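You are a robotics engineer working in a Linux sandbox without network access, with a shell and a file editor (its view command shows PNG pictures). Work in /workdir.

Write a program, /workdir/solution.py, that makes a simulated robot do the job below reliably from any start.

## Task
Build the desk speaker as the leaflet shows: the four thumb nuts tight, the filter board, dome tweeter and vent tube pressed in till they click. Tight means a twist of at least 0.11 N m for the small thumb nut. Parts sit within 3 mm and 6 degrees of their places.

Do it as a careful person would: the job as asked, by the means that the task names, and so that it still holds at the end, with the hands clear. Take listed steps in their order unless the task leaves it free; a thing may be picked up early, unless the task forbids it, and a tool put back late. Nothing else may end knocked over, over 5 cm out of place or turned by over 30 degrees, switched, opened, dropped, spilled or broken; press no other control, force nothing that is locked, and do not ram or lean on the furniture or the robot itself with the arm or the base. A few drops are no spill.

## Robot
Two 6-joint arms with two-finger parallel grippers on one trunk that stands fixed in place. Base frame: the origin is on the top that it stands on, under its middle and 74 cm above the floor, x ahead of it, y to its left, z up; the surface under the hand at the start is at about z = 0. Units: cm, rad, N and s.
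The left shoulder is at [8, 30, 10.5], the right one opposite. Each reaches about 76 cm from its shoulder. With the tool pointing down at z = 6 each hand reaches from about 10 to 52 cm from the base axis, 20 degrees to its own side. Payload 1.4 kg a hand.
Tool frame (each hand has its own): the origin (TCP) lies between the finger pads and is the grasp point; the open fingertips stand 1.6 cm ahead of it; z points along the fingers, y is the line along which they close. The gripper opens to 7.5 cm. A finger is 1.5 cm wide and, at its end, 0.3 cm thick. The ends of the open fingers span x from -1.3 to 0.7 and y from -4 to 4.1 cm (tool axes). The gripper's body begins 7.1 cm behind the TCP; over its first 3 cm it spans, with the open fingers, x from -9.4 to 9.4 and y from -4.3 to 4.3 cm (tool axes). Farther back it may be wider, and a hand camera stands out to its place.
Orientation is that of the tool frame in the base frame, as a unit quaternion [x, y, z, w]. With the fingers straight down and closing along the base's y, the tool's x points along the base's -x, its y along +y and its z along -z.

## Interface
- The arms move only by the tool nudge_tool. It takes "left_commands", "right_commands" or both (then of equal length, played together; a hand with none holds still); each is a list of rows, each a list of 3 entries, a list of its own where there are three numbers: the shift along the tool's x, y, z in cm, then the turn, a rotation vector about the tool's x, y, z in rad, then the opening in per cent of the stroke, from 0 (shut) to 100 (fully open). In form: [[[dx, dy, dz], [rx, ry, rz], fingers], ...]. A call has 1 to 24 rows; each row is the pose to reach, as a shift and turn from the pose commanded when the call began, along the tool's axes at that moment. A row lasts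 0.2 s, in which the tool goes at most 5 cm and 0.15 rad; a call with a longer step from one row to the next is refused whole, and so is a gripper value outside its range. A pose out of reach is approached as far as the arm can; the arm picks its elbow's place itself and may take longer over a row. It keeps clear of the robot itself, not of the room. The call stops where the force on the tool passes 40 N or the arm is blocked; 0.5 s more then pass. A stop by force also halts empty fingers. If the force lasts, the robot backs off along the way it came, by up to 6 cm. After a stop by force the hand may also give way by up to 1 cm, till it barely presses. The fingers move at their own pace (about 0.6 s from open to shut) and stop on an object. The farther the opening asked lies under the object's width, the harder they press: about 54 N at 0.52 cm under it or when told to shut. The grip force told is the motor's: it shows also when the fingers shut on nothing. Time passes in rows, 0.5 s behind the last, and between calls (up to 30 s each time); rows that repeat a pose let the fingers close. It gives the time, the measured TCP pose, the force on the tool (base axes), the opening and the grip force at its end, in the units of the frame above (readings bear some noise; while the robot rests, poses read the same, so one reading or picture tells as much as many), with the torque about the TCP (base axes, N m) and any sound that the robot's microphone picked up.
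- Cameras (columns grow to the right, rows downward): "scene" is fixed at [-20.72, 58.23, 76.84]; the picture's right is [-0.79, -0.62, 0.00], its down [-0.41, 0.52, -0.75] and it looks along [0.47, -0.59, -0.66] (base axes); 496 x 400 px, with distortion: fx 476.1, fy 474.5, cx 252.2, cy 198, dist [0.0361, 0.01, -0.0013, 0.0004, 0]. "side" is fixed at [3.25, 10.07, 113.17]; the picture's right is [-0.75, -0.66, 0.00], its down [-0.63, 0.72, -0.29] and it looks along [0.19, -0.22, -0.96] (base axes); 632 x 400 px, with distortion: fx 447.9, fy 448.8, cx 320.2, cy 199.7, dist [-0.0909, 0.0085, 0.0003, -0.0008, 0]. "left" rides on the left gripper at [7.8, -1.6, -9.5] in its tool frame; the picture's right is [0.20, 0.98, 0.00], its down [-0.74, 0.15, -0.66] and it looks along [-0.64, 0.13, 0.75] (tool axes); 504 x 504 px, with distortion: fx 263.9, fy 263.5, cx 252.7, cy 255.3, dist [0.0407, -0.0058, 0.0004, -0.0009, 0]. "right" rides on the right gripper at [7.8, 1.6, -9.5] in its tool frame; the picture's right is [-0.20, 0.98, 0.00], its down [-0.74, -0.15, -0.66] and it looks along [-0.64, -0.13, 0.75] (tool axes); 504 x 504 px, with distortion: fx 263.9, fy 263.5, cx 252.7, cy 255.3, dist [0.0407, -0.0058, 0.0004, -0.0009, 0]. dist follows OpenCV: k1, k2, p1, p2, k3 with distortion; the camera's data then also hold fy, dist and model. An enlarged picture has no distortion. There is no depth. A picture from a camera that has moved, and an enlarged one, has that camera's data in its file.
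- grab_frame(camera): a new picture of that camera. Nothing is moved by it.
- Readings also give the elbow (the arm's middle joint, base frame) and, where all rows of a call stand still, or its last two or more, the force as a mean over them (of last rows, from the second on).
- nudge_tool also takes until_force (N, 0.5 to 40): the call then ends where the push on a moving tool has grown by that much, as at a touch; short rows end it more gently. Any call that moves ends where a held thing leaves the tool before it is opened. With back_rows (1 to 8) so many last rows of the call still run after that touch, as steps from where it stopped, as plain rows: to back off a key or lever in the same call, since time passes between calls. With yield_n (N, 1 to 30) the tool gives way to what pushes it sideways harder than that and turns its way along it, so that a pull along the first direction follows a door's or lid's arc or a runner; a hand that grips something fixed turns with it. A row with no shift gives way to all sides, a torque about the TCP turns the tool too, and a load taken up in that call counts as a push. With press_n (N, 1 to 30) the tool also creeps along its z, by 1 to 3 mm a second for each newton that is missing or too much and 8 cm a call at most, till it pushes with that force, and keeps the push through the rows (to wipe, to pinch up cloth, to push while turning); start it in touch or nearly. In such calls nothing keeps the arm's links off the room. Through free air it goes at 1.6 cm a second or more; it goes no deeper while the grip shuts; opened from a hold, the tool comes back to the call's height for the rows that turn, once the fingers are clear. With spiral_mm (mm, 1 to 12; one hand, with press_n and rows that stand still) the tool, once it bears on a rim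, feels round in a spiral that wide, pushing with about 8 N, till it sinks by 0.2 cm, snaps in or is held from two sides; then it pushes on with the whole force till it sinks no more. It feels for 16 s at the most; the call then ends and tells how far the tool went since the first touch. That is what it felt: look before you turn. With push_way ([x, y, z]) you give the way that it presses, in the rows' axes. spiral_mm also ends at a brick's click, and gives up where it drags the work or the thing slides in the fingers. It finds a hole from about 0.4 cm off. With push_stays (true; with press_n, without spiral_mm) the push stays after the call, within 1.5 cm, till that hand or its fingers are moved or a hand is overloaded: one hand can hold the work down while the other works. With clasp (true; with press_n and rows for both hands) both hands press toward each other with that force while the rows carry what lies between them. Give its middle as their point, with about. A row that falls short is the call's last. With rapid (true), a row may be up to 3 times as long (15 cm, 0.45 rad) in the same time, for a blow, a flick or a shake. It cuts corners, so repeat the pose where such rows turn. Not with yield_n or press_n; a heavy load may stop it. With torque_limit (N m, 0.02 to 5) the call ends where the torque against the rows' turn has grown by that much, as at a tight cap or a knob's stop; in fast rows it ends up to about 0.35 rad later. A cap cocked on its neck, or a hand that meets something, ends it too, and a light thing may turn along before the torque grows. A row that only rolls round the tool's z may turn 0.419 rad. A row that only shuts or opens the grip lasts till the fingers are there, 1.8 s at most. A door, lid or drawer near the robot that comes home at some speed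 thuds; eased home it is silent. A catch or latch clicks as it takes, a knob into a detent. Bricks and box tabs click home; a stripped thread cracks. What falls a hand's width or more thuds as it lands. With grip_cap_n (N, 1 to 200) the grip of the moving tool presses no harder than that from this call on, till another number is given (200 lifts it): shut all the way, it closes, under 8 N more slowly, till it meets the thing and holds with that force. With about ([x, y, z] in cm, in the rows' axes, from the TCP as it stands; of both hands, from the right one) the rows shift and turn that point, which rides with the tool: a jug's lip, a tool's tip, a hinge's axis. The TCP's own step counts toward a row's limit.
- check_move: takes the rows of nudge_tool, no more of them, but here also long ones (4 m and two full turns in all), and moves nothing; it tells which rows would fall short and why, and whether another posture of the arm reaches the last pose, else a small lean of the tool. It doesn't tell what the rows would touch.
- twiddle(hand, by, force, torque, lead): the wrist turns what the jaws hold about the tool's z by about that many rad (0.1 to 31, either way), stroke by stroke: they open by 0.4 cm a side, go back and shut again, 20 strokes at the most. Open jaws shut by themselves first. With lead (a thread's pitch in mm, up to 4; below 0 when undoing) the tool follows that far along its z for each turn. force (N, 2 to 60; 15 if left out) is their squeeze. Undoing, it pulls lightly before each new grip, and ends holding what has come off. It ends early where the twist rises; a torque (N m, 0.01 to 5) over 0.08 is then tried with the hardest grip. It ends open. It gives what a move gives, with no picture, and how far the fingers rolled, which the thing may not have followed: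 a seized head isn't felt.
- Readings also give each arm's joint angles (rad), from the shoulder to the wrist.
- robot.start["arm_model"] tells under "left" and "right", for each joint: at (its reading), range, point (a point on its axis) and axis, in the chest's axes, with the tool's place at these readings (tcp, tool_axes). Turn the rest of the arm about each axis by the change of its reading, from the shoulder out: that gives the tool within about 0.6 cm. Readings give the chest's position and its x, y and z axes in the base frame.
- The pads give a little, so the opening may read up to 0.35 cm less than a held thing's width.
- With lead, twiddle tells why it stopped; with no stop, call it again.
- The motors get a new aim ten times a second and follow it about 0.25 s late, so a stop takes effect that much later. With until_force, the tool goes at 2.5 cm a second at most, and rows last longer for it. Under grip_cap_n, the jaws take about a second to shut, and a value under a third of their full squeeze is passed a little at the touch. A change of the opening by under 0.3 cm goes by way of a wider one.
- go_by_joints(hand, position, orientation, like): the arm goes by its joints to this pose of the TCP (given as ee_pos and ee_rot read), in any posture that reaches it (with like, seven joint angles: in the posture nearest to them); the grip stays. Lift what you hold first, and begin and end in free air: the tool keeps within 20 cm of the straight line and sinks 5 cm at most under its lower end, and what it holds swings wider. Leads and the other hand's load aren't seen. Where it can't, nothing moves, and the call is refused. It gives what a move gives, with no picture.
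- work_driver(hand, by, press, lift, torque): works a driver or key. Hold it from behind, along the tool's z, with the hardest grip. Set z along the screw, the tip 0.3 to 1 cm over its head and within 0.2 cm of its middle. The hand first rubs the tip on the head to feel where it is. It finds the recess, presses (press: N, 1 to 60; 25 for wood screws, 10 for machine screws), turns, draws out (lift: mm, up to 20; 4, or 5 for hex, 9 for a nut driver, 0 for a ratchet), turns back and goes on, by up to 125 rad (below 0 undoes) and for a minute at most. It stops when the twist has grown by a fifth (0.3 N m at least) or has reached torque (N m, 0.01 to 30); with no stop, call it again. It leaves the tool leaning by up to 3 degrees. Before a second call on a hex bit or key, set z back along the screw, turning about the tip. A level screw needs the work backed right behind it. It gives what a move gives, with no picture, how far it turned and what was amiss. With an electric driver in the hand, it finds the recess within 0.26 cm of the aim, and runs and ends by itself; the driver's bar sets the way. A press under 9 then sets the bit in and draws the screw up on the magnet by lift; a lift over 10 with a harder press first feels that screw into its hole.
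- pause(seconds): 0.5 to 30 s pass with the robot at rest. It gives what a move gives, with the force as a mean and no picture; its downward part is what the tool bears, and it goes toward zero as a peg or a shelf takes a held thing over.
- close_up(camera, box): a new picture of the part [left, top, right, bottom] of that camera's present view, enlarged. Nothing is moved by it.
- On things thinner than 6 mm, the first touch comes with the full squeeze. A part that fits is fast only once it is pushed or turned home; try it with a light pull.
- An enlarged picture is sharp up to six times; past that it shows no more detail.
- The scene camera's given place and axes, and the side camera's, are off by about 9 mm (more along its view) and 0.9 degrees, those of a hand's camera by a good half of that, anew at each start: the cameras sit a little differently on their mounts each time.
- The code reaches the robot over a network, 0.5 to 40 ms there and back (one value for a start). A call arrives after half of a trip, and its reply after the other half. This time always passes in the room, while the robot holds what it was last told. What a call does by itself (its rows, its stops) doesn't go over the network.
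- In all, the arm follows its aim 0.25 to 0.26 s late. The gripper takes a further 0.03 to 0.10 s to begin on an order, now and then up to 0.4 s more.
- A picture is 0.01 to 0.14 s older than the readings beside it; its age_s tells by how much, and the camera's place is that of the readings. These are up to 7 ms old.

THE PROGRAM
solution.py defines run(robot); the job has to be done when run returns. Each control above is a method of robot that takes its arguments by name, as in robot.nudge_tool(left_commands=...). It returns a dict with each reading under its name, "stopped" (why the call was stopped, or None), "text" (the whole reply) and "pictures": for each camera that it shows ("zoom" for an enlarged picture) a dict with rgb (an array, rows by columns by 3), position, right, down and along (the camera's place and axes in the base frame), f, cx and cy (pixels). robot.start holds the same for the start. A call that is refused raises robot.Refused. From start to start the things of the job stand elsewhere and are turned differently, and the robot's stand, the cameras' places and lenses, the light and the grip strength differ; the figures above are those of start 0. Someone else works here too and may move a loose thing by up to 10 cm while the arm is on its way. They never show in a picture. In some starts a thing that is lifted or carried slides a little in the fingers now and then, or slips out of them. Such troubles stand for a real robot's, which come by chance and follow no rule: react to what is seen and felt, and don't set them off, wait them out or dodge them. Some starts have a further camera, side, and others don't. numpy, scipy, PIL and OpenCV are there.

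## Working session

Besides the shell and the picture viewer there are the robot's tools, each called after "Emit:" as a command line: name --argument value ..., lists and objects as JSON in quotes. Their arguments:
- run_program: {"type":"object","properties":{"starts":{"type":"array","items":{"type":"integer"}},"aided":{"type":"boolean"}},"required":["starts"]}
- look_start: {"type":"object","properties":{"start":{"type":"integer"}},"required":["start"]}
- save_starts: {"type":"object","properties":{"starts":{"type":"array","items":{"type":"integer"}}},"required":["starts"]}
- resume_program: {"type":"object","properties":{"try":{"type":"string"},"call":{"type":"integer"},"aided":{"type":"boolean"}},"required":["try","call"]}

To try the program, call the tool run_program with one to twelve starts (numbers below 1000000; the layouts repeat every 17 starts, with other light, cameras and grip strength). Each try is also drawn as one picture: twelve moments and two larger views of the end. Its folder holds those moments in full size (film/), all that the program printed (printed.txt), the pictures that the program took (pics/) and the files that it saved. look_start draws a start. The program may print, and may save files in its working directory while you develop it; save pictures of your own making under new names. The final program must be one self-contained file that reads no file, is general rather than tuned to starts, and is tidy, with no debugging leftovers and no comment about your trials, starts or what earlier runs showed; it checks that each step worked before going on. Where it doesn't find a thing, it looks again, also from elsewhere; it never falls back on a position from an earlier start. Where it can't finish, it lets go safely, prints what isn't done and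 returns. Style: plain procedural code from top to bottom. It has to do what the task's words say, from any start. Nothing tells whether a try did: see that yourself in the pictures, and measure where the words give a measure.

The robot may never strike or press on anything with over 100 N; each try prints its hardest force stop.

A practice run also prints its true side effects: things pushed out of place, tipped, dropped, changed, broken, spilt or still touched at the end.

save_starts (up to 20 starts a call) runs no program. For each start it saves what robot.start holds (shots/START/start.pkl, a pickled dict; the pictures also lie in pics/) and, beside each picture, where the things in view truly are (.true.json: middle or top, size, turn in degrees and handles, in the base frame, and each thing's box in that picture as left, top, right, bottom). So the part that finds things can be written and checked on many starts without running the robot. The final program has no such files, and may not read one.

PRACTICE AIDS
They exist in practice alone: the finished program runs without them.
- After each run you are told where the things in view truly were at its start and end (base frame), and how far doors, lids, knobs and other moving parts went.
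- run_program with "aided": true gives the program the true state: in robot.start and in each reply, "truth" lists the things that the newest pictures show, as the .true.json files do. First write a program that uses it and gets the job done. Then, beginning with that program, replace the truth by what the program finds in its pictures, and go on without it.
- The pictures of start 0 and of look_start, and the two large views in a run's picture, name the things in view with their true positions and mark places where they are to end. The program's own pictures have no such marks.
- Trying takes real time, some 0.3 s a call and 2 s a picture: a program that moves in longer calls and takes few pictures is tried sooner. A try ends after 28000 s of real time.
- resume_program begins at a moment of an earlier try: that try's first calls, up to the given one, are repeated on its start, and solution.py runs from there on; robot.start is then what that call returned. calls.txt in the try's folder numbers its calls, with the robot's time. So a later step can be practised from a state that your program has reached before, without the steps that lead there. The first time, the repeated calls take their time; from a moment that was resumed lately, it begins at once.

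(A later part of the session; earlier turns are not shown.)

```bash
cd /workdir/src; cat 5see.py
```

```text
# ---------------------------------------------------------------- looking at things and finding them

PARTS = ["cabinet", "baffle", "holder", "driver", "brace", "ring", "tweeter", "tube", "board"] + ["nut"] * 4 + ["dowel"] * 4
LANDMARKS = ("cabinet", "baffle", "holder", "driver")
# The colour that gives a thing away: its name, the size of the patch and how high that lies.
MARKS = {"cabinet": ("oak", 12, 4), "baffle": ("oak", 11, 2), "holder": ("pale", 8, 1.8), "driver": ("yellow", 5, 4), "brace": ("ply", 4, 1),
         "ring": ("grey", 4, 2), "tweeter": ("black", 4, 2.3), "tube": ("slate", 3, 3), "board": ("blue", 1.8, 2), "nut": ("brass", 1.5, 1),
         "dowel": ("walnut", 0.8, 1.5)}
# How often a thing looks the same in one turn about its z; 0 for round things.
SYMMETRY = {"cabinet": 1, "baffle": 1, "holder": 1, "driver": 4, "brace": 2, "board": 1, "ring": 0, "tweeter": 0, "tube": 0, "nut": 0, "dowel": 0}
# Parts that can topple, and how they lie then.
LYING = {"dowel": pose(ry(np.pi / 2), (-1.5, 0, 0.39)), "nut": pose(ry(np.pi / 2), (-0.96, 0, 0.886)), "tube": pose(ry(1.433), (-2.2, 0, 1.486))}
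GRID_X, GRID_Y = np.arange(-25.0, 100), np.arange(-85.0, 100)
CELLS = np.stack(np.meshgrid(GRID_X, GRID_Y, [0.0], indexing="ij"), -1).reshape(-1, 3)


def unfound(kind):
    return dict(kind=kind, shape=SHAPES[kind], state="missing", failed=[], astray=W["begun"])


def known(*states):
    return [thing for thing in W["things"] if thing["state"] in (states or ("loose", "held", "fitted"))]


def loose(kind):
    return [thing for thing in known("loose") if thing["kind"] == kind]


def one(kind):
    return next(thing for thing in W["things"] if thing["kind"] == kind)


def work():
    """The piece of the speaker that shows best from above."""
    return one("baffle") if one("baffle")["state"] == "fitted" else one("cabinet")


def limbs(hand):
    return list(zip(LIMBS, true_chain(hand, W[hand]["q"])[0][[0, 2, 3, 4, 5]]))


def scene_of(view, skip=None):
    back = inv(where(view["camera"]))
    bodies = [(SHAPES["mat"], np.eye(4)), (MAST, np.eye(4))] + limbs("left") + limbs("right")
    bodies += [(thing["shape"], where(thing)) for thing in [W["left"], W["right"]] + known() if thing is not skip]
    return [(body, back @ T) for body, T in bodies]


def develop(name, picture):
    """Takes out a picture's distortion and colour cast; the green mat is the reference."""
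    camera, rgb = W["cameras"][name], picture["rgb"]
    focal, centre = np.array([picture["f"], picture.get("fy", picture["f"])]), np.array([picture["cx"], picture["cy"]])
    if picture.get("dist") is not None:
        K = np.array([[focal[0], 0, centre[0]], [0, focal[1], centre[1]], [0, 0, 1]])
        maps = cv2.initUndistortRectifyMap(K, np.array(picture["dist"], float), None, K, rgb.shape[1::-1], cv2.CV_32FC1)
        rgb = cv2.remap(rgb, *maps, cv2.INTER_LINEAR, borderMode=cv2.BORDER_REPLICATE)
    smooth = cv2.GaussianBlur(rgb.astype(np.float32), (0, 0), 0.7)
    image = tones(smooth)
    green = image[(np.abs(image[..., 1] + 0.205) < 0.11) & (np.abs(image[..., 2] + 0.18) < 0.1)]
    weight = len(green) / image[..., 0].size * min(1, 264 / focal[0]) ** 2
    if len(green) > 200:
        camera["balance"] += (np.median(green, 0) - COLOURS["mat"][0] - camera["balance"]) * weight / (weight + camera["trust"])
        camera["trust"] = min(1.0, camera["trust"] + weight)
    return dict(camera=camera, smooth=smooth, image=(image - camera["balance"]).astype(np.float32), balance=camera["balance"].copy(),
                pic=DEV["pics"],  #DEV
                focal=focal, centre=centre, size=np.array(rgb.shape[1::-1]), maps={})


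def snap(name, points=None):
    """A new picture from a camera, enlarged round these points of the base frame if there are any."""
    if points is None:
        return develop(name, call("grab_frame", camera=name)["pictures"][name])
    camera = W["cameras"][name]
    uv, size = project(camera, apply(inv(where(camera)), points)), camera["size"]
    half = np.clip(np.ptp(uv, axis=0).max() / 2 + 12, 45, size.min() / 2 - 1)
    middle = np.clip((uv.min(0) + uv.max(0)) / 2, half, size - half - 1)
    return develop(name, call("close_up", camera=name, box=np.r_[middle - half, middle + half].tolist())["pictures"]["zoom"])


def around(thing, margin):
    """Corners of a box round a thing."""
    points = apply(where(thing), thing["shape"]["points"])
    return np.stack(np.meshgrid(*np.c_[points.min(0) - margin, points.max(0) + margin]), -1).reshape(-1, 3)


def bolt_turn(view, T, others):
    """How far the driver is turned from a pose, by the light that comes through its four bolt holes; None if they don't show."""
    angles = np.radians(np.arange(45, 405, 0.25))
    points = apply(T, np.c_[4.7 * np.cos(angles), 4.7 * np.sin(angles), np.full(len(angles), 3.82)])
    uv = project(view, points)
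    depth, _, which = cast([(SHAPES["driver"], T)] + others, rays_of(view, uv))
    clear = minimum_filter1d((which == 0) & (depth > points[:, 2] - 0.6) & in_view(view, uv, 3), 21, mode="wrap")
    ring = lookup(view["image"], uv[None])[0]
    light = (ring - median_filter(ring, (101, 1), mode="wrap")) * (1, 2, 2)
    light = np.where(light[:, 0] > -0.03, np.minimum(np.linalg.norm(light, axis=1), 0.35), 0) * clear
    folded = gaussian_filter1d(light.reshape(4, -1).sum(0), 5, mode="wrap")
    peak = folded.argmax()
    folded = np.roll(folded, 180 - peak) - np.median(folded)
    note("bolts", peak / 4, folded[180], np.delete(folded, np.s_[150:211]).max(), view["focal"][0] / points[0, 2])  #DEV
    if view["focal"][0] < 7 * points[0, 2] or folded[180] < max(0.15, 1.5 * np.delete(folded, np.s_[150:211]).max()):
        return None
    offset = np.average(np.arange(-20, 21), weights=np.maximum(folded[160:201] - 0.3 * folded[180], 0))
    return np.radians(((peak + offset) / 4 + 45) % 90 - 45)


def best_fit(view, thing, others, T, cov, enough, gate):
    """Share of the edges found, pose, information and share of right colours of the best fit near a pose."""
    body, best = thing["shape"], (0, T, None, 0)
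    blur = blur_of(view, body, T, cov)
    for attempt in range(3 if blur > 4 else 2):
        start = search(view, body, T, 2 * cov, others) if blur > 4 or attempt else T
        fitted, information, share = refine(view, body, start, T, cov, others)
        change, colours = untwist(inv(T) @ fitted), agreement(view, body, fitted, others)[2]
        if change @ np.linalg.solve(cov, change) < gate and colours > 0.5 and share > best[0]:
            best = share, fitted, information, colours
        if best[0] > enough + 0.15 * (blur > 8):
            break
    note_fit(view, thing, T, best, blur, cov, others)  #DEV
    return best


def accept(view, thing, fit, others):
    _, T, information, _ = fit
    turn = bolt_turn(view, T, others) if thing["kind"] == "driver" else None
    if turn is not None:
        note("bolt turn", np.degrees(turn))  #DEV
        loosen(thing, [0, 0, 0, 0, 0, abs(turn) if abs(turn) > 0.025 else 0])
        T, information = T @ at(0, 0, 0, turn), information + np.diag([0, 0, 0, 0, 0, 0.006 ** -2])
    fuse(view["camera"], thing, T, information)


def resting(T, sideways, yaw, height=0.02, lean=0.002):
    """Covariance, in a thing's own axes, of a thing that rests on the bench."""
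    A = adjoint(pose(T[:3, :3].T))
    return A @ np.diag(np.square([sideways, sideways, height, lean, lean, yaw])) @ A.T


def sight(view, thing, least=0.4, shifts=(0,)):
    """Fits a thing where it is expected, or shifted by about so many cm.

    True if it is there, False if it plainly isn't, None if the picture can't tell."""
    others, (T, _, cov) = scene_of(view, thing), relative(view["camera"], thing)
    part, pixels, match, behind = agreement(view, thing["shape"], T, others)
    if pixels < 40 or part < 0.25 and pixels < 5000:
        return None
    for shift in shifts if part > 0.5 or pixels > 12000 else shifts[:1]:
        slack, far = resting(where(thing), shift, min(0.3, 0.15 * shift), 0, 0), shift > 0.5
        fit = best_fit(view, thing, others, T, cov + slack, least + 0.1 + 0.1 * far, 20 if far else 45)
        if fit[0] > least + 0.12 * far and fit[3] > 0.75 * far:
            if shift:
                loosen(one("cabinet") if thing["state"] == "fitted" else thing, slack)
            if far and np.linalg.norm(fit[1][:3, 3] - T[:3, 3]) > 1.2:
                note("MOVED", thing["kind"], untwist(inv(T) @ fit[1]))  #DEV
                W["disturbed"] = True
            accept(view, thing, fit, others)
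            return True
    return False if match < 0.35 and behind > 0.45 and part > 0.6 and pixels > 80 else None


def ways_to_rest(thing):
    """A thing stands upright, unless it has gone astray during the job; then it may have toppled."""
    standing = at(0, 0, {"baffle": 0.8, "brace": 0.6}.get(thing["kind"], 0))
    return [standing, LYING[thing["kind"]]] if thing["astray"] and thing["kind"] in LYING else [standing]


def unexplained(view):
    """Mask of the pixels in which nothing known stands before the bench."""
    columns, rows = (np.arange(1.5, n, 4) for n in view["size"])
    which = cast(scene_of(view), rays_of(view, np.stack(np.meshgrid(columns, rows), -1).reshape(-1, 2)))[2]
    return cv2.resize((which == 0).reshape(len(rows), -1).astype(np.float32), tuple(view["size"].tolist()))


def spots_of(view, kind, free):
    """Places on the bench where the picture shows a patch of the thing's colour."""
    colour, size, height = MARKS[kind]
    step, camera = size / 4, where(view["camera"])
    grid = np.stack(np.meshgrid(np.arange(-18, 92, step), np.arange(-75, 90, step), [height], indexing="ij"), -1)[:, :, 0]
    seen = apply(inv(camera), grid)
    uv = project(view, seen)
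    sharp = (seen[..., 2] > 4) & (view["focal"][0] * size > (4 if size < 2 else 14) * seen[..., 2]) & (camera[2, 3] > 0.25 * seen[..., 2])
    patch = np.minimum(1, 3 * lookup(colour_map(view, colour) * (colour_map(view, "mat") < 0.15) * free, uv)) * sharp
    mat = cv2.blur(lookup(colour_map(view, "mat"), uv), (13, 13))
    score, spots = (cv2.blur(patch, (4, 4)) - 0.8 * cv2.blur(patch, (13, 13))) * (mat > 0.08), []
    while len(spots) < 6 and score.max() > 0.22:
        i, j = np.unravel_index(score.argmax(), score.shape)
        spots.append(grid[i, j])
        score[np.linalg.norm(grid - grid[i, j], axis=2) < max(1.1 * size, 2.5)] = 0
    return spots


def discover(view, thing, spot):
    """Tries whether a missing thing lies at a spot, in each way and turn."""
    kind, body, others = thing["kind"], thing["shape"], scene_of(view)
    back, size, trials = inv(where(view["camera"])), MARKS[kind][1], []
    propped = (0.6, 0.05) if kind == "baffle" else ()
    steps = np.linspace(-1, 1, 15) * max(0.6 * size, 1.6)
    shifts = np.stack(np.meshgrid(steps, steps, [0.0]), -1).reshape(-1, 3)
    reach = max(2, min(0.6, body["radius"] / 6) * view["focal"][0] / apply(back, spot)[2])
    for rest in ways_to_rest(thing):
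        folds, turns = 1 if rest[2, 2] < 0.99 else 0 if body["turned"] else SYMMETRY[kind], []
        for yaw in np.arange(0, 2 * np.pi / folds - 0.01, np.pi / 10) if folds else [0]:
            T = at(spot[0], spot[1], 0, yaw) @ rest
            scores = colour_scores(view, body, back @ T, others, np.c_[shifts @ T[:3, :3], 0 * shifts], reach)
            turns.append((scores.max(), at(*shifts[scores.argmax()]) @ T))
        trials += sorted(turns, key=lambda turn: -turn[0])[:3]
    best = (0, None, None)
    for score, T in trials:
        put(thing, None, T, resting(T, max(0.1 * size, 0.35), 0.15, *propped))
        expected, _, cov = relative(view["camera"], thing)
        start = search(view, body, expected, resting(T, max(0.1 * size, 0.35), 0.15, *propped) + 0.05 * cov, others)
        fitted, information, share = refine(view, body, start, expected, cov, others)
        part, pixels, match, _ = agreement(view, body, fitted, others)
        note("try", view["camera"]["name"], kind, T[:2, 3], f"score {score:.2f} share {share:.2f} part {part:.2f} px {pixels:.0f} match {match:.2f}")  #DEV
        change = untwist(inv(expected) @ fitted)
        share -= 0.05 * (T[2, 2] < 0.5)
        if part > 0.55 and pixels > 50 and match > (0.6 if kind == "dowel" else 0.7) and share > best[0] and change @ np.linalg.solve(cov, change) < 30:
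            best = share, fitted, information
    if best[0] < (0.58 if kind == "dowel" else 0.5):
        return False
    T = inv(back) @ best[1]
    rest = max(ways_to_rest(thing), key=lambda way: way[2, :3] @ T[2, :3])
    T = upright(T @ inv(rest), 0) @ rest
    if kind not in LANDMARKS and distances(apply(T, [body["middle"]]), [(other["shape"], where(other)) for other in known()], 1.0, False)[0] < 0:
        return False
    for other in known():
        if other["kind"] == kind and np.linalg.norm(where(other)[:3, 3] - T[:3, 3]) < 1 + 3 * doubt(view["camera"], other):
            return False
    put(thing, None, T, resting(T, 6, 0.5, *propped))
    fuse(view["camera"], thing, *refine(view, body, best[1], *relative(view["camera"], thing)[::2], others)[:2])
    thing["state"] = "loose"
    note_found(thing)  #DEV
    if kind == "holder" and one("brace")["state"] == "missing":
        thing["shape"], one("brace")["state"] = SHAPES["empty holder"], "loose"
        put(one("brace"), thing, at(0, 0, 0.6), [0.06, 0.4, 0.05, 0.003, 0.02, 0.01])
    return True


def lose(thing):
    note("lost", thing["kind"], where(thing)[:3, 3])  #DEV
    W["unseen"] = np.maximum(W["unseen"], np.where(np.linalg.norm(CELLS - where(thing)[:3, 3], axis=1) < 14, 6, 0.3))
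    thing.update(state="missing", astray=W["begun"])


def doubt(viewer, thing):
    """By how many cm a thing may be off, as seen from a camera or hand."""
    return np.sqrt(np.trace(relative(viewer, thing)[2][:3, :3]))


def observe(view, kinds=PARTS):
    """Checks the loose things in a picture, looks for the missing ones and notes what it shows of the bench."""
    for thing in [work() if thing["kind"] == "cabinet" else thing for thing in known("loose") if thing["kind"] in kinds]:
        unsure, big = doubt(view["camera"], thing), thing["kind"] in LANDMARKS
        if unsure < 0.7 * thing["shape"]["radius"] and sight(view, thing, 0.45, (0, 4) if big else (0,)) is False and unsure < 1:
            W["disturbed"] |= big
            if thing is not work() or not known("fitted"):
                lose(thing)
    free, back = unexplained(view), inv(where(view["camera"]))
    for kind in dict.fromkeys(thing["kind"] for thing in known("missing") if thing["kind"] in kinds):
        if kind == "brace" and one("holder")["state"] == "missing":
            continue
        for spot in spots_of(view, kind, free):
            thing = next((thing for thing in known("missing") if thing["kind"] == kind), None)
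            if thing and lookup(free, project(view, apply(back, spot))[None, None]) > 0.3 and discover(view, thing, spot):
                free = unexplained(view)
    note_bench(view, free)
    if kinds is PARTS:
        seen = apply(back, CELLS)
        scale = view["focal"][0] / np.linalg.norm(seen, axis=1) * (seen[:, 2] > 1) * in_view(view, project(view, seen), 0)
        mat, _, bench = masks_at(view, seen).T
        W["unseen"] *= 1 - np.interp(scale, (2, 6), (0, 1)) * np.where(bench, np.where(mat, 0.9, 0.45), 0.04)


def note_bench(view, free):
    """Marks where a picture shows the mat and where something white, as the wall and the leaflet are, and maps the bench anew."""
    image, camera = view["image"], dict(view["camera"])
    white = ((image[..., 0] > 0.15) & (np.abs(image[..., 1]) < 0.09) & (np.abs(image[..., 2]) < 0.13)).astype(np.float32)
    mat = (cv2.blur((colour_map(view, "mat") > 0.08).astype(np.float32), (5, 5)) > 0.85).astype(np.float32)
    view["masks"] = np.dstack([mat, cv2.blur(white, (15, 15)) > 0.4, free > 0.9]).astype(np.uint8)
    if camera["name"] in HANDS:
        camera["on"] = dict(hand=camera["name"], q=camera["on"]["q"])
    if view["focal"][0] < 1.1 * camera["focal"]:
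        earlier = [k for k, kept in enumerate(W["views"]) if kept["camera"]["name"] == camera["name"]]
        if len(earlier) > (13 if camera["name"] in HANDS else 2):
            del W["views"][earlier[-1]]
        W["views"].append(dict(camera=camera, masks=view["masks"], focal=view["focal"], centre=view["centre"]))
        map_bench()


def masks_at(view, seen):
    return lookup(view["masks"], project(view, seen)[None])[0] * (seen[:, 2:] > 1)


def find_leaflet(white, bare):
    """Pose of the leaflet's stand, whose footprint juts out from the wall; None if the map shows none."""
    offsets, best = np.stack(np.meshgrid(*[np.arange(-30, 31)] * 2, [0], indexing="ij"), -1)[:, :, 0], (1.1, None)
    for yaw in np.radians(np.arange(-105, 106, 3)):
        depth, across, _ = np.moveaxis(offsets @ rz(yaw), -1, 0)
        zones = [(np.abs(depth - middle) <= deep) & (np.abs(across - side) <= wide)
                 for middle, deep, side, wide in ((4.5, 4, 0, 21.5), (-1.5, 2, 0, 21.5), (5.5, 5, 24, 2.5), (5.5, 5, -24, 2.5))]
        inside, before, left, right = (cv2.filter2D(np.float32(white) - bare, -1, zone / zone.sum(), borderType=cv2.BORDER_CONSTANT) for zone in zones)
        score = (inside - before / 2 - (left + right) / 4) * (inside > 0.7) * (before < -0.3) * (np.maximum(left, right) < 0.4) * (left + right < -0.5)
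        if score.max() > best[0]:
            best = score.max(), at(*CELLS[score.argmax()], yaw)
    note("leaflet", best[0], best[1] is not None and (best[1][:2, 3], np.degrees(untwist(best[1])[5])))  #DEV
    return best[1]


def wall_or_bench(white, bare):
    """The cells of the bench and those behind its longest white edge; white beyond the other edges is the floor."""
    if bare.sum() < 500:
        return np.ones(len(CELLS), bool)
    beyond = CELLS[:, :2] @ np.array([rz(yaw)[:2, 0] for yaw in np.radians(np.arange(0, 360, 4))]).T
    beyond -= np.percentile(beyond[bare], 99.5, axis=0)
    length = np.sum(beyond[white & (beyond.max(1) < 12)] > 0, 0)
    return (beyond.max(1) < 0) | np.any(beyond[:, length >= 0.75 * length.max()] > -2, 1)


def map_bench():
    """Works out which cells are bare mat, and how high the white obstacles can be."""
    votes, height = np.zeros((len(CELLS), 3)), np.full(len(CELLS), 45.0)
    for view in W["views"]:
        back = inv(where(view["camera"]))
        masks = masks_at(view, apply(back, CELLS))
        votes += masks * masks[:, 2:]
        for z in (2, 4, 7, 10, 14, 18, 24, 30):
            height = np.where(masks_at(view, apply(back, CELLS + (0, 0, z)))[:, 0], np.minimum(height, z), height)
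    grid = (len(GRID_X), len(GRID_Y))
    W["bare"] = votes[:, 0] > 0.3 * votes[:, 2]
    white = ((votes[:, 1] > 0.45 * votes[:, 2]) & ~W["bare"]).astype(np.uint8).reshape(grid)
    white = cv2.morphologyEx(cv2.morphologyEx(white, cv2.MORPH_OPEN, np.ones((3, 3))), cv2.MORPH_CLOSE, np.ones((15, 15)))
    white = white * wall_or_bench(white.ravel() > 0, W["bare"]).reshape(grid)
    leaflet = find_leaflet(white, W["bare"].reshape(grid))
    W["fixtures"] = [(MAST, np.eye(4))] + ([] if leaflet is None else [(LEAFLET, leaflet)])
    if leaflet is not None:
        white[np.all(np.abs(apply(inv(leaflet), CELLS) - (8, 0, 0)) < (11, 26, 1), 1).reshape(grid)] = 0
    tall = cv2.morphologyEx((white * (~W["bare"] * height).reshape(grid)).astype(np.float32), cv2.MORPH_OPEN, np.ones((5, 5)))
    W["tall"] = cv2.dilate(tall, np.ones((11, 11)))
    outside, inside = (cv2.distanceTransform(mask.astype(np.uint8), cv2.DIST_L2, 5) for mask in (tall < 5, tall >= 5))
    W["to tall"] = outside - inside
    W["sighted"] = votes[:, 2] > 0
    bare, other = (mask.reshape(grid).astype(np.uint8) for mask in (W["bare"], W["sighted"] & ~W["bare"]))
    empty = cv2.morphologyEx(bare, cv2.MORPH_CLOSE, np.ones((9, 9))) > cv2.morphologyEx(other, cv2.MORPH_OPEN, np.ones((2, 2)))
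    W["space"] = cv2.distanceTransform(empty.astype(np.uint8), cv2.DIST_L2, 5).ravel()
```

```bash
cd /workdir/src; cat 6move.py 7survey.py
```

```text
# ---------------------------------------------------------------- moving without hitting anything

STROKE = 7.5
SHAKE = np.array([0.014, 0.02, -0.018, 0.018, 0.014, 0.014])
# How far the tool sweeps, in cm, for one rad of each joint.
SWEEP = np.array([45, 45, 35, 22, 18, 12])
# Lift of the forearm and fold of the arm, in rad, that a path may take to get over things.
DETOURS = [(0, 0), (0.1, 0.06), (0.2, 0.12), (0.1, 0.3), (0.35, 0.2), (0.25, 0.45), (0.55, 0.35), (0.4, 0.7), (0.75, 0.6)]
# Postures for an idle arm: outward turn, reach, height and tilt.
PARKING = [(turn, reach, 26, 0.6) for turn, reach in ((0.7, 30), (0.35, 30), (0, 30), (0, 36), (-0.2, 36), (-0.5, 36))]
PARKING += [(turn, *rest) for turn in (0.6, 0.3, 0.15, 0, -0.2) for rest in ((34, 44, 1.15), (42, 36, 1.0), (50, 34, 1.1))]


def call(name, **arguments):
    reply = getattr(W["robot"], name)(**arguments)
    if "left_ee_pos" in reply:
        read_arms(reply)
    heard = str(reply.get("heard"))
    if "snap" in heard or "pop" in heard:
        W["clicked"] = "pop" not in heard
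    note_call(name, arguments, reply)  #DEV
    return reply


def hand_points(hand, gap):
    """Points on the fingers, the gripper's body and its camera, each with the room that it needs."""
    points, sections = [], np.array(FINGER)
    for z in (1.6, 1.1, 0.5, -0.2, -0.9, -1.8, -2.8, -3.9, -5.1, -6.6):
        back, inner, outer = (np.interp(-z, -sections[:, 0], column) for column in sections.T[1:])
        points += [(x, k * (gap / 2 + y), z, 0.17 - 0.06 * z) for x in np.linspace(0.68, back, 2 + int(0.7 - back))
                   for y in (inner, outer) for k in SIDES]
    points += [(x, y, z, 0.8) for x in np.linspace(-9.4, 5, 8) for y in (-4.2, -1.4, 1.4, 4.2) for z in (-7.1, -12) if x < 0 or abs(y) < 2 or z < -8]
    housing = apply(camera_mount(hand), [(x, y, z) for x in (-2.2, 0, 2.2) for y in (-2.2, 0, 2.2) for z in (0, -2.5)])
    return np.vstack([points, np.c_[housing, np.full(len(housing), 0.8)]])


def edge_points(body, T, room):
    """Points along the edges of a body, thinned out, each with the room that it needs."""
    a, b = body["points"][body["ends"][:, 0]], body["points"][body["ends"][:, 1]]
    points = np.vstack([a + (b - a) * share for share in np.linspace(0, 1, 16)])
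    points = points[np.unique(np.round(points / min(1.5, body["radius"] / 3)), axis=0, return_index=True)[1]]
    return np.c_[apply(T, points), np.full(len(points), room)]


def arm_points(frames):
    """Balls along the upper arm, the forearm and the wrist."""
    balls = [(2, (0, 0, 15)), (2, (0, 0, 21)), (3, (0, 0, 0)), *[(3, (x, 0, 6)) for x in (4, 9.5, 15, 20.5, 26)], (5, (0, 0, 0)), (6, (0, 0, -4))]
    return np.array([(*apply(frames[k], point), 5.0) for k, point in balls])


def arm_bodies(hand, q, berth=1.0):
    """An arm's moving links and its hand, grown by a share of the distance that the robot keeps between its arms."""
    bodies = zip([*LIMBS[1:], W[hand]["shape"]], berth * np.array([3, 4, 5, 5, 6]), true_chain(hand, q)[0][[2, 3, 4, 5, 7]])
    return [(dict(body, planes=body["planes"] - np.float32([0, 0, 0, by]), radius=body["radius"] + by), T) for body, by, T in bodies]


def obstacles(hand, skip=None, arms=True, berth=1.0):
    """What a hand has to keep clear of; without arms, the other arm is taken to be out of the way."""
    other = HANDS[hand == "left"]
    bodies = W["fixtures"] + limbs(hand)[:1] + limbs(other)[:1] + (arm_bodies(other, W[other]["q"], berth) if arms else [])
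    bodies += [(body, at(*BASE[side][:2], 0)) for body, side in zip(KEEP_OUT, (hand, other))]
    return bodies + [(thing["shape"], where(thing)) for thing in known() if thing is not skip and thing is not W[hand]["load"]]


def on_grid(field, points):
    cell = np.clip(np.round(points[:, :2] - CELLS[0, :2]).astype(int), 0, (len(GRID_X) - 1, len(GRID_Y) - 1))
    return field.reshape(len(GRID_X), -1)[cell[:, 0], cell[:, 1]]


def distances(points, bodies, limit=7.0, walls=True):
    """From each point to the nearest body or tall obstacle."""
    nearest = np.full(len(points), limit, float)
    if walls:
        nearest = np.minimum(limit, np.maximum(on_grid(W["to tall"], points), points[:, 2] - on_grid(W["tall"], points)))
    for body, T in bodies:
        local = (points[:, :3] - T[:3, 3]) @ T[:3, :3]
        near = np.nonzero(np.linalg.norm(local - body["middle"], axis=1) < body["radius"] + limit)[0]
        if len(near):
            d = local[near].astype(np.float32) @ body["planes"][:, :3].T + np.where(body["lids"], -1e3, body["planes"][:, 3])
            d = np.maximum.reduceat(d, body["starts"], axis=1)
            for h in np.nonzero(body["hole"])[0]:
                d[:, :h] = np.maximum(d[:, :h], -d[:, h:h + 1])
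            nearest[near] = np.minimum(nearest[near], d[:, ~body["hole"]].min(1))
    return nearest


def clearance(hand, qs, points, bodies, tools=None, floors=0.0):
    """For each posture, how much more room than it needs the arm has; points ride with the tool."""
    chains = [true_chain(hand, q)[0] for q in qs]
    tools = [frames[-1] for frames in chains] if tools is None else tools
    riding = np.vstack([np.c_[apply(T, points[:, :3]), points[:, 3]] for T in tools])
    balls = np.vstack([arm_points(frames) for frames in chains])
    rooms = [(distances(p, bodies, limit) - p[:, 3]).reshape(len(qs), -1).min(1) for p, limit in ((riding, 3.0), (balls, 7.0))]
    by_shoulder = np.array([apply(inv(frames[2]) @ T, points[:, :3]) for frames, T in zip(chains, tools)])
    rooms.append(((np.abs(by_shoulder - LIMBS[1]["middle"]) - np.ptp(LIMBS[1]["points"], axis=0) / 2).max(2) - points[:, 3]).min(1))
    return np.min(rooms + [(p[:, 2] - p[:, 3]).reshape(len(qs), -1).min(1) - floors for p in (riding, balls)], 0)


def riding_points(hand):
    arm = W[hand]
    points = hand_points(hand, max(arm["gap"], arm["opening"]))
    if not arm["load"]:
        return points
    return np.vstack([points, edge_points(arm["load"]["shape"], relative(arm, arm["load"])[0], 1.8 if arm["load"]["kind"] == "cabinet" else 0.2)])


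def filled(corners):
    """Joint readings, close together, along straight legs from corner to corner."""
    return np.vstack([np.linspace(a, b, 2 + int(np.abs(b - a) @ SWEEP / 2.5)) for a, b in zip(corners, corners[1:])])


def is_free(trip, *corners):
    """Whether a path keeps its distance from everything; less is asked near the trip's ends."""
    path = filled(corners)
    apart = np.abs(path[:, None] - trip["ends"]) @ SWEEP
    needed, floors = np.minimum(trip["margin"], (trip["rooms"] + 0.12 * apart).min(1)), np.minimum(4.0, (trip["lows"] + 0.15 * apart).min(1))
    return all(np.all(clearance(trip["hand"], path[k::4], trip["points"], trip["bodies"], None, floors[k::4]) >= needed[k::4])
               for k in (2, 0, 1, 3) if k < len(path))


def explore(trip):
    """Grows trees of free legs from both ends of a trip until they meet. Returns the corners, or None."""
    trees, rng = [[[q]] for q in trip["ends"]], W["rng"]
    for n in range(700):
        own, other = trees[n % 2], trees[1 - n % 2]
        target = posture(trip["hand"], *rng.uniform((-2.2, 16, 8, -0.2, -1.9), (2.2, 44, 34, 0.9, 1.9)))
        if n % 3:
            target = own[rng.integers(len(own))][-1] + rng.normal(0, 5 / SWEEP)
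        near = min(own, key=lambda way: np.abs(way[-1] - target) @ SWEEP)
        q = np.clip(near[-1] + (target - near[-1]) * min(1, 30 / (np.abs(target - near[-1]) @ SWEEP)), *trip["limits"])
        if (chain(trip["hand"], q)[-1, 2, 2] < -0.2 or n % 3) and is_free(trip, near[-1], q):
            own.append(near + [q])
            across = min(other, key=lambda way: np.abs(way[-1] - q) @ SWEEP)
            if is_free(trip, q, across[-1]):
                return (own[-1] + across[::-1])[::1 - 2 * (n % 2)]
    return None


def route(hand, goal, margin):
    """A path of joint readings from where the arm is to a goal that keeps this margin, or None."""
    ends, points, bodies = np.array([W[hand]["q"], goal]), riding_points(hand), obstacles(hand, berth=min(1.0, margin))
    trip = dict(hand=hand, ends=ends, points=points, bodies=bodies, margin=margin, limits=(LOW + 0.07, HIGH - 0.07),
                rooms=np.minimum(margin, clearance(hand, ends, points, bodies)) - 0.15,
                lows=[max(0, apply(where(dict(hand=hand, q=q)), points[:, :3])[:, 2].min() - 2.5) for q in ends])
    if trip["rooms"][1] < -1.2:
        note("goal blocked", trip["rooms"])  #DEV
        return None
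    detours = [np.array([0, -fold, fold - lift, lift * 0.8, 0, 0]) for lift, fold in DETOURS]
    for pair in [(d, d) for d in detours] + [pair for d in detours[2:] for pair in ((d, detours[0]), (detours[0], d))]:
        corners = [ends[0], *np.clip(ends + pair, *trip["limits"]), goal]
        if is_free(trip, *corners):
            return filled(corners)
    corners = explore(trip)
    note("explore", margin, corners and len(corners))  #DEV
    if corners is None:
        return None
    kept = [0]
    while kept[-1] < len(corners) - 1:
        kept.append(next(k for k in range(len(corners) - 1, kept[-1], -1) if k == kept[-1] + 1 or is_free(trip, corners[kept[-1]], corners[k])))
    return filled([corners[k] for k in kept])


def between(A, B, count):
    way = untwist(inv(A) @ B)
    return [A @ twist(way * (k + 1) / count) for k in range(count)]


def nudge(hand, poses, openings=None, **options):
    """Commands the tool, as the arm reads it, through these poses, and keeps track of where the command has got to."""
    arm, steps, fingers, scale = W[hand], [], [], 3 if "rapid" in options else 1
    for before, T, opening in zip([arm["aimed"]] + poses, poses, openings or [arm["opening"]] * len(poses)):
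        way = untwist(inv(before) @ T) / scale
        steps += between(before, T, 1 + int(max(np.linalg.norm(way[:3]) / 4.8, np.linalg.norm(way[3:]) / 0.145)))
        fingers += [min(100.0, 100 * opening / STROKE)] * (len(steps) - len(fingers))
        arm["opening"] = opening
    for first in range(0, len(steps), 24):
        start, part = arm["aimed"], steps[first:first + 24]
        rows = [[row[:3].tolist(), row[3:].tolist(), f] for row, f in zip((untwist(inv(start) @ T) for T in part), fingers[first:])]
        reply = call("nudge_tool", **{hand + "_commands": rows}, **options)
        here, arm["aimed"] = chain(hand, arm["q"])[-1], part[-1]
        reply["whole"] = not reply["stopped"] and "out of reach" not in reply["text"]
        if "row's line" in reply["text"]:
            passed = [start] + [T for a, b in zip([start] + part, part) for T in between(a, b, 12)]
            arm["aimed"] = min(passed, key=lambda T: np.linalg.norm(T[:3, 3] - here[:3, 3]))
        elif not reply["whole"]:
            arm["aimed"] = here
        if not reply["whole"]:
            break
    return reply


def take_up_sag(hand, slack=0.5):
    """In free air, counts further moves from where the tool is, if that is off its aim by more than friction explains."""
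    arm = W[hand]
    here = chain(hand, arm["q"])[-1]
    off = untwist(inv(arm["aimed"]) @ here)
    if max(np.linalg.norm(off[:3]), 20 * np.linalg.norm(off[3:])) > slack:
        if slack: note("sag", off)  #DEV
        arm["aimed"] = here


def follow(hand, path):
    """Runs along a path, easing in and out. False if the arm was stopped."""
    tools = [chain(hand, q)[-1] for q in path]
    pace = (3.4, 0.11) if W[hand]["load"] else (4.2, 0.125)
    steps = [untwist(inv(a) @ b) for a, b in zip(tools, tools[1:])]
    marks = np.r_[0, np.cumsum([max(np.linalg.norm(s[:3]) / pace[0], np.linalg.norm(s[3:]) / pace[1], 1e-6) for s in steps])]
    for part in np.array_split(np.linspace(0, marks[-1], 601), 1 + int(marks[-1] / 21.5)):
        count = 3 + int(part[-1] - part[0])
        speed = np.minimum(1, np.minimum(np.arange(count) + 1, count - np.arange(count)) / 2)
        along = part[0] + (part[-1] - part[0]) * np.cumsum(speed) / speed.sum()
        qs = np.array([np.interp(along, marks, column) for column in path.T]).T
        take_up_sag(hand)
        if not nudge(hand, [chain(hand, q)[-1] for q in qs])["whole"]:
            return False
    take_up_sag(hand)
    return True


def has_slipped(hand):
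    return W[hand]["load"] is not None and W[hand]["gap"] < W[hand]["load"]["way"]["width"] - 0.55


def travel(hand, goal, margins=(1.0, 0.3)):
    """Takes the arm through free air to these joint readings. After a stop it tries a wider berth first."""
    if joint_room(goal) < 0:
        note("travel", hand, goal, "out of range")  #DEV
        return False
    other = HANDS[hand == "left"]
    if hand == W["working"] and in_the_way(other, W[other]["q"], goal):
        note("MAKEWAY", other)  #DEV
        park(other, goal)
    for tries in (margins, (2.0, *margins)):
        path = next((path for path in (route(hand, goal, margin) for margin in tries) if path is not None), None)
        note("travel", hand, goal, "no route" if path is None else len(path))  #DEV
        if path is None or has_slipped(hand):
            return False
        if follow(hand, path):
            return True
    return False


def as_read(hand, T):
    return chain(hand, readings_for(hand, T))[-1]


def line(hand, T, step, most=24):
    """Poses on the straight way to where the tool really is at T, so many cm apart."""
    start, end = W[hand]["aimed"], as_read(hand, T)
    way = untwist(inv(start) @ end)
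    return between(start, end, min(most, 1 + int(max(np.linalg.norm(way[:3]) / step, np.linalg.norm(way[3:]) / 0.06))))


def shift(hand, T, step=1.2, **options):
    return nudge(hand, line(hand, T, step), **options)


def land(hand, T, step=1.2):
    """Goes to a pose and shakes off the joints' friction there; what is left over is the arm's sag. False if something holds the tool up."""
    q = readings_for(hand, T)
    reply = nudge(hand, line(hand, T, step, 14) + [chain(hand, q + SHAKE * share)[-1] for share in (1, -0.9, 0.75, -0.6, 0.45, -0.3, 0.15, 0)])
    if where(W[hand])[2, 3] > T[2, 3] + 0.6 and reply[hand + "_ft_force"][2] > 3.5:
        note("HELDUP")  #DEV
        return False
    take_up_sag(hand, 0)
    return True


def rise(hand, height, step=1.2):
    """Lifts the tool straight up, as far as the arm's reach allows."""
    T = where(W[hand])
    while height > 0.3 and joint_room(readings_for(hand, at(0, 0, height) @ T)) < 0:
        height -= 0.3
    return shift(hand, at(0, 0, height) @ T, step)


def set_fingers(hand, opening, **options):
    W[hand]["opening"] = min(opening, STROKE)
    return nudge(hand, [W[hand]["aimed"]] * 2, **options)


def posture(hand, turn, reach, height, tilt, roll=0.0):
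    """Joint readings for the tool at a turn about the shoulder, a reach from it and a height, tilted outward."""
    T = at(*BASE[hand][:2], 0, turn) @ pose(ry(-tilt) @ rz(roll) @ DOWN, (reach, 0, height))
    return joint_angles(hand, T) - W["x"][W[hand]["states"][OFFSET]]


def in_the_way(hand, q, goal):
    """Whether an arm in a posture hinders the other from taking its goal posture and from rising there."""
    other = HANDS[hand == "left"]
    frames, points = true_chain(other, goal)[0], riding_points(other)
    points = np.vstack([np.c_[apply(frames[-1], points[:, :3]), points[:, 3]], arm_points(frames)])
    return (distances(np.vstack([points, points + (0, 0, 3, 0)]), arm_bodies(hand, q), 8.0, False) - np.tile(points[:, 3], 2)).min() < 1


def park(hand, goal=None):
    """Lifts an arm out of the other's way, and clear of the posture that the other is to take."""
    outward = 1 if hand == "left" else -1
    for turn, *rest in PARKING:
        q = posture(hand, outward * turn, *rest)
        if (goal is None or not in_the_way(hand, q, goal)) and clearance(hand, [q], riding_points(hand), obstacles(hand))[0] > 1.5 and travel(hand, q):
            return


def use(hand):
    """Clears the way for a hand."""
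    idle, W["working"] = W["working"], hand
    if idle not in (None, hand):
        park(idle)
# ---------------------------------------------------------------- getting to know the arms and the bench

# Reach, height, tilt and roll of the tool when its camera scans the bench.
LOOKOUTS = [(30, 22, 0.4, 0), (24, 15, 0.05, 0), (36, 24, 0.5, 0), (46, 21, 0.55, 0), (17, 14, 0, 0)]
LOOKOUTS += [(reach, height, tilt, k * roll) for k in SIDES for reach, height, tilt, roll in
             ((30, 15, 0.08, 1.9), (40, 18, 0.25, 1.3), (32, 20, 0.3, 0.9), (46, 14, 0.3, 1.6), (50, 18, 0.5, 1.5), (58, 14, 0.7, 1.5))]


def unhidden(eye, points, bodies):
    """Which points can be seen from a place."""
    return cast([(body, at(*-eye) @ T) for body, T in bodies], points - eye)[0] > 0.98


def lookouts(hand, worth, points, done, screens):
    """Clear postures for looking, best first by the worth of the points that come into view."""
    lens, found = dict(focal=264.0, centre=252.0), []
    for turn in np.arange(-2.1, 2.11, 0.3):
        for lookout in LOOKOUTS:
            q = posture(hand, turn, *lookout)
            if joint_room(q) > 0.03 and all(np.abs(q - other).max() > 0.35 for other in done):
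                camera = true_chain(hand, q)[0][-1] @ camera_mount(hand)
                seen = apply(inv(camera), points)
                u, v = project(lens, seen).T
                shown = (seen[:, 2] > 5) & (u > 20) & (u < 484) & (v > 20) & (v < np.interp(np.abs(u - 270), (60, 110, 190), (330, 250, 310)))
                shown[shown] = unhidden(camera[:3, 3], points[shown], screens)
                gain = worth[shown] @ np.interp(264 / np.linalg.norm(seen[shown], axis=1), (2.5, 6), (0, 1))
                found.append((gain / (1 + 0.08 * np.abs(q - W[hand]["q"]).sum()), q))
    body, bodies = riding_points(hand), obstacles(hand, arms=False)
    for gain, q in sorted(found, key=lambda entry: -entry[0]):
        under = apply(chain(hand, q)[-1], body[:, :3])
        if on_grid(W["sighted"] | (np.abs(CELLS[:, 1]) < 36) & (CELLS[:, 0] < 45), under).mean() > 0.6 and clearance(hand, [q], body, bodies)[0] > 1.8:
            yield gain, q


def scan(hand, offers, done):
    """Goes to the first of these lookouts that can be reached and takes in what is seen from there."""
    use(hand)
    for gain, q in offers:
        done.append(q)
        if travel(hand, q, (1.0,)):
            note("scan", hand, gain)  #DEV
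            observe(snap(hand))
            return


def find_fingers(hand):
    """Learns how the camera sits on its mount from the fingers in its picture, trying them at several distances."""
    arm, backdrop = W[hand], [(SHAPES["backdrop"], np.eye(4))]
    for opening, depths in ((7.4, np.arange(-2, 2.1, 0.15)), (2.5, (-0.1, 0, 0.1))):
        set_fingers(hand, opening)
        view = snap(hand, apply(where(arm), [(x, y * (opening / 2 + 1.5), z) for x, z in ((0.7, 3), (0.7, -4), (-4, -3)) for y in SIDES]))
        (T, _, cov), fits = relative(view["camera"], arm), []
        for _ in range(2):
            start = refine(view, arm["shape"], search(view, arm["shape"], T, 2 * cov, backdrop), T, cov, backdrop)[0]
            tips = apply(start, (0, 0, 1.2))
            fits += [refine(view, arm["shape"], at(*tips * d / np.linalg.norm(tips)) @ start, T, cov, backdrop) for d in depths]
        fitted, information, share = max(fits, key=lambda fit: fit[2])
        note("fingers", hand, f"share {share:.2f}", untwist(inv(T) @ fitted)[:3])  #DEV
        if share > 0.3:
            fuse(view["camera"], arm, fitted, information)


def overlook():
    """Checks the big things with the fixed cameras."""
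    for name in W["cameras"]:
        if name not in HANDS:
            observe(snap(name), LANDMARKS)


def calibrate():
    """Finds the big things, and learns each arm's faults by looking at them from several postures."""
    overlook()
    for hand in HANDS:
        view = snap(hand)
        note_bench(view, unexplained(view))
    for hand in HANDS:
        travel(hand, posture(hand, 0, 28, 14, 0.05))
        land(hand, where(W[hand]))
        find_fingers(hand)
        park(hand)
    for hand in HANDS:
        done = []
        for _ in range(3):
            marks = [thing for thing in known("loose") if thing["kind"] in LANDMARKS]
            points = np.vstack([around(thing, 0) for thing in marks] or [CELLS[::50]])
            scan(hand, list(islice(lookouts(hand, np.ones(len(points)), points, done, []), 12)), done)
    use(None)
    overlook()


def likely_places():
    """Points spread over the bench by how likely it is that a missing thing lies there, and the worth of each."""
    reach = np.min([np.linalg.norm(CELLS - BASE[hand], axis=1) for hand in HANDS], 0)
    company = np.min([np.linalg.norm(CELLS - where(thing)[:3, 3], axis=1) for thing in known()] + [reach + 10], 0)
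    near_mat = cv2.dilate(W["bare"].reshape(len(GRID_X), -1).astype(np.uint8), np.ones((7, 7))).ravel() > 0
    vacant = distances(CELLS + (0, 0, 0.5), obstacles("left", arms=False), 1.0) > 0.3
    total = np.cumsum(W["unseen"] * (reach < 85) * vacant * np.where(near_mat, 1, 0.25 * ~W["sighted"]) * (0.3 + np.exp(-company / 15)))
    return np.full(300, total[-1] / 300), CELLS[np.searchsorted(total, np.arange(0.5, 300) * total[-1] / 300)] + (0, 0, 0.5)


def best_tile(name, worth, points, done):
    """The place in a fixed camera's view that is most worth enlarging, and that worth."""
    camera = W["cameras"][name]
    seen = apply(inv(where(camera)), points)
    shown = in_view(camera, project(camera, seen), 0) & (cast(scene_of(dict(camera=camera)), seen)[0] > 0.98)
    for middle in done:
        shown &= np.abs(points - middle).max(1) > 14
    gains = (np.abs(points[:, None] - points).max(2) < 14) @ (worth * shown)
    return gains.max(), points[gains.argmax()]


def survey(wanted, looks=24):
    """Looks where the bench has been seen least, with whichever camera shows that best, until wanted() holds."""
    done = {name: [] for name in W["cameras"]}
    for _ in range(looks):
        if wanted():
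            break
        worth, points = likely_places()
        offers = {name: list(islice(lookouts(name, worth, points, done[name], obstacles(name, arms=False)), 5)) if name in HANDS
                  else [best_tile(name, worth, points, done[name])] for name in done}
        ease = {name: 3 if name not in HANDS else 1.3 if name == W["working"] else 1 for name in done}
        name = max(done, key=lambda name: ease[name] * offers[name][0][0] if offers[name] else 0)
        if name in HANDS:
            scan(name, offers[name], done[name])
        else:
            note("tile", name, *offers[name][0])  #DEV
            done[name].append(offers[name][0][1])
            observe(snap(name, done[name][-1] + [(13 * a, 13 * b, 0) for a, b in CORNERS]))
    return wanted()
```

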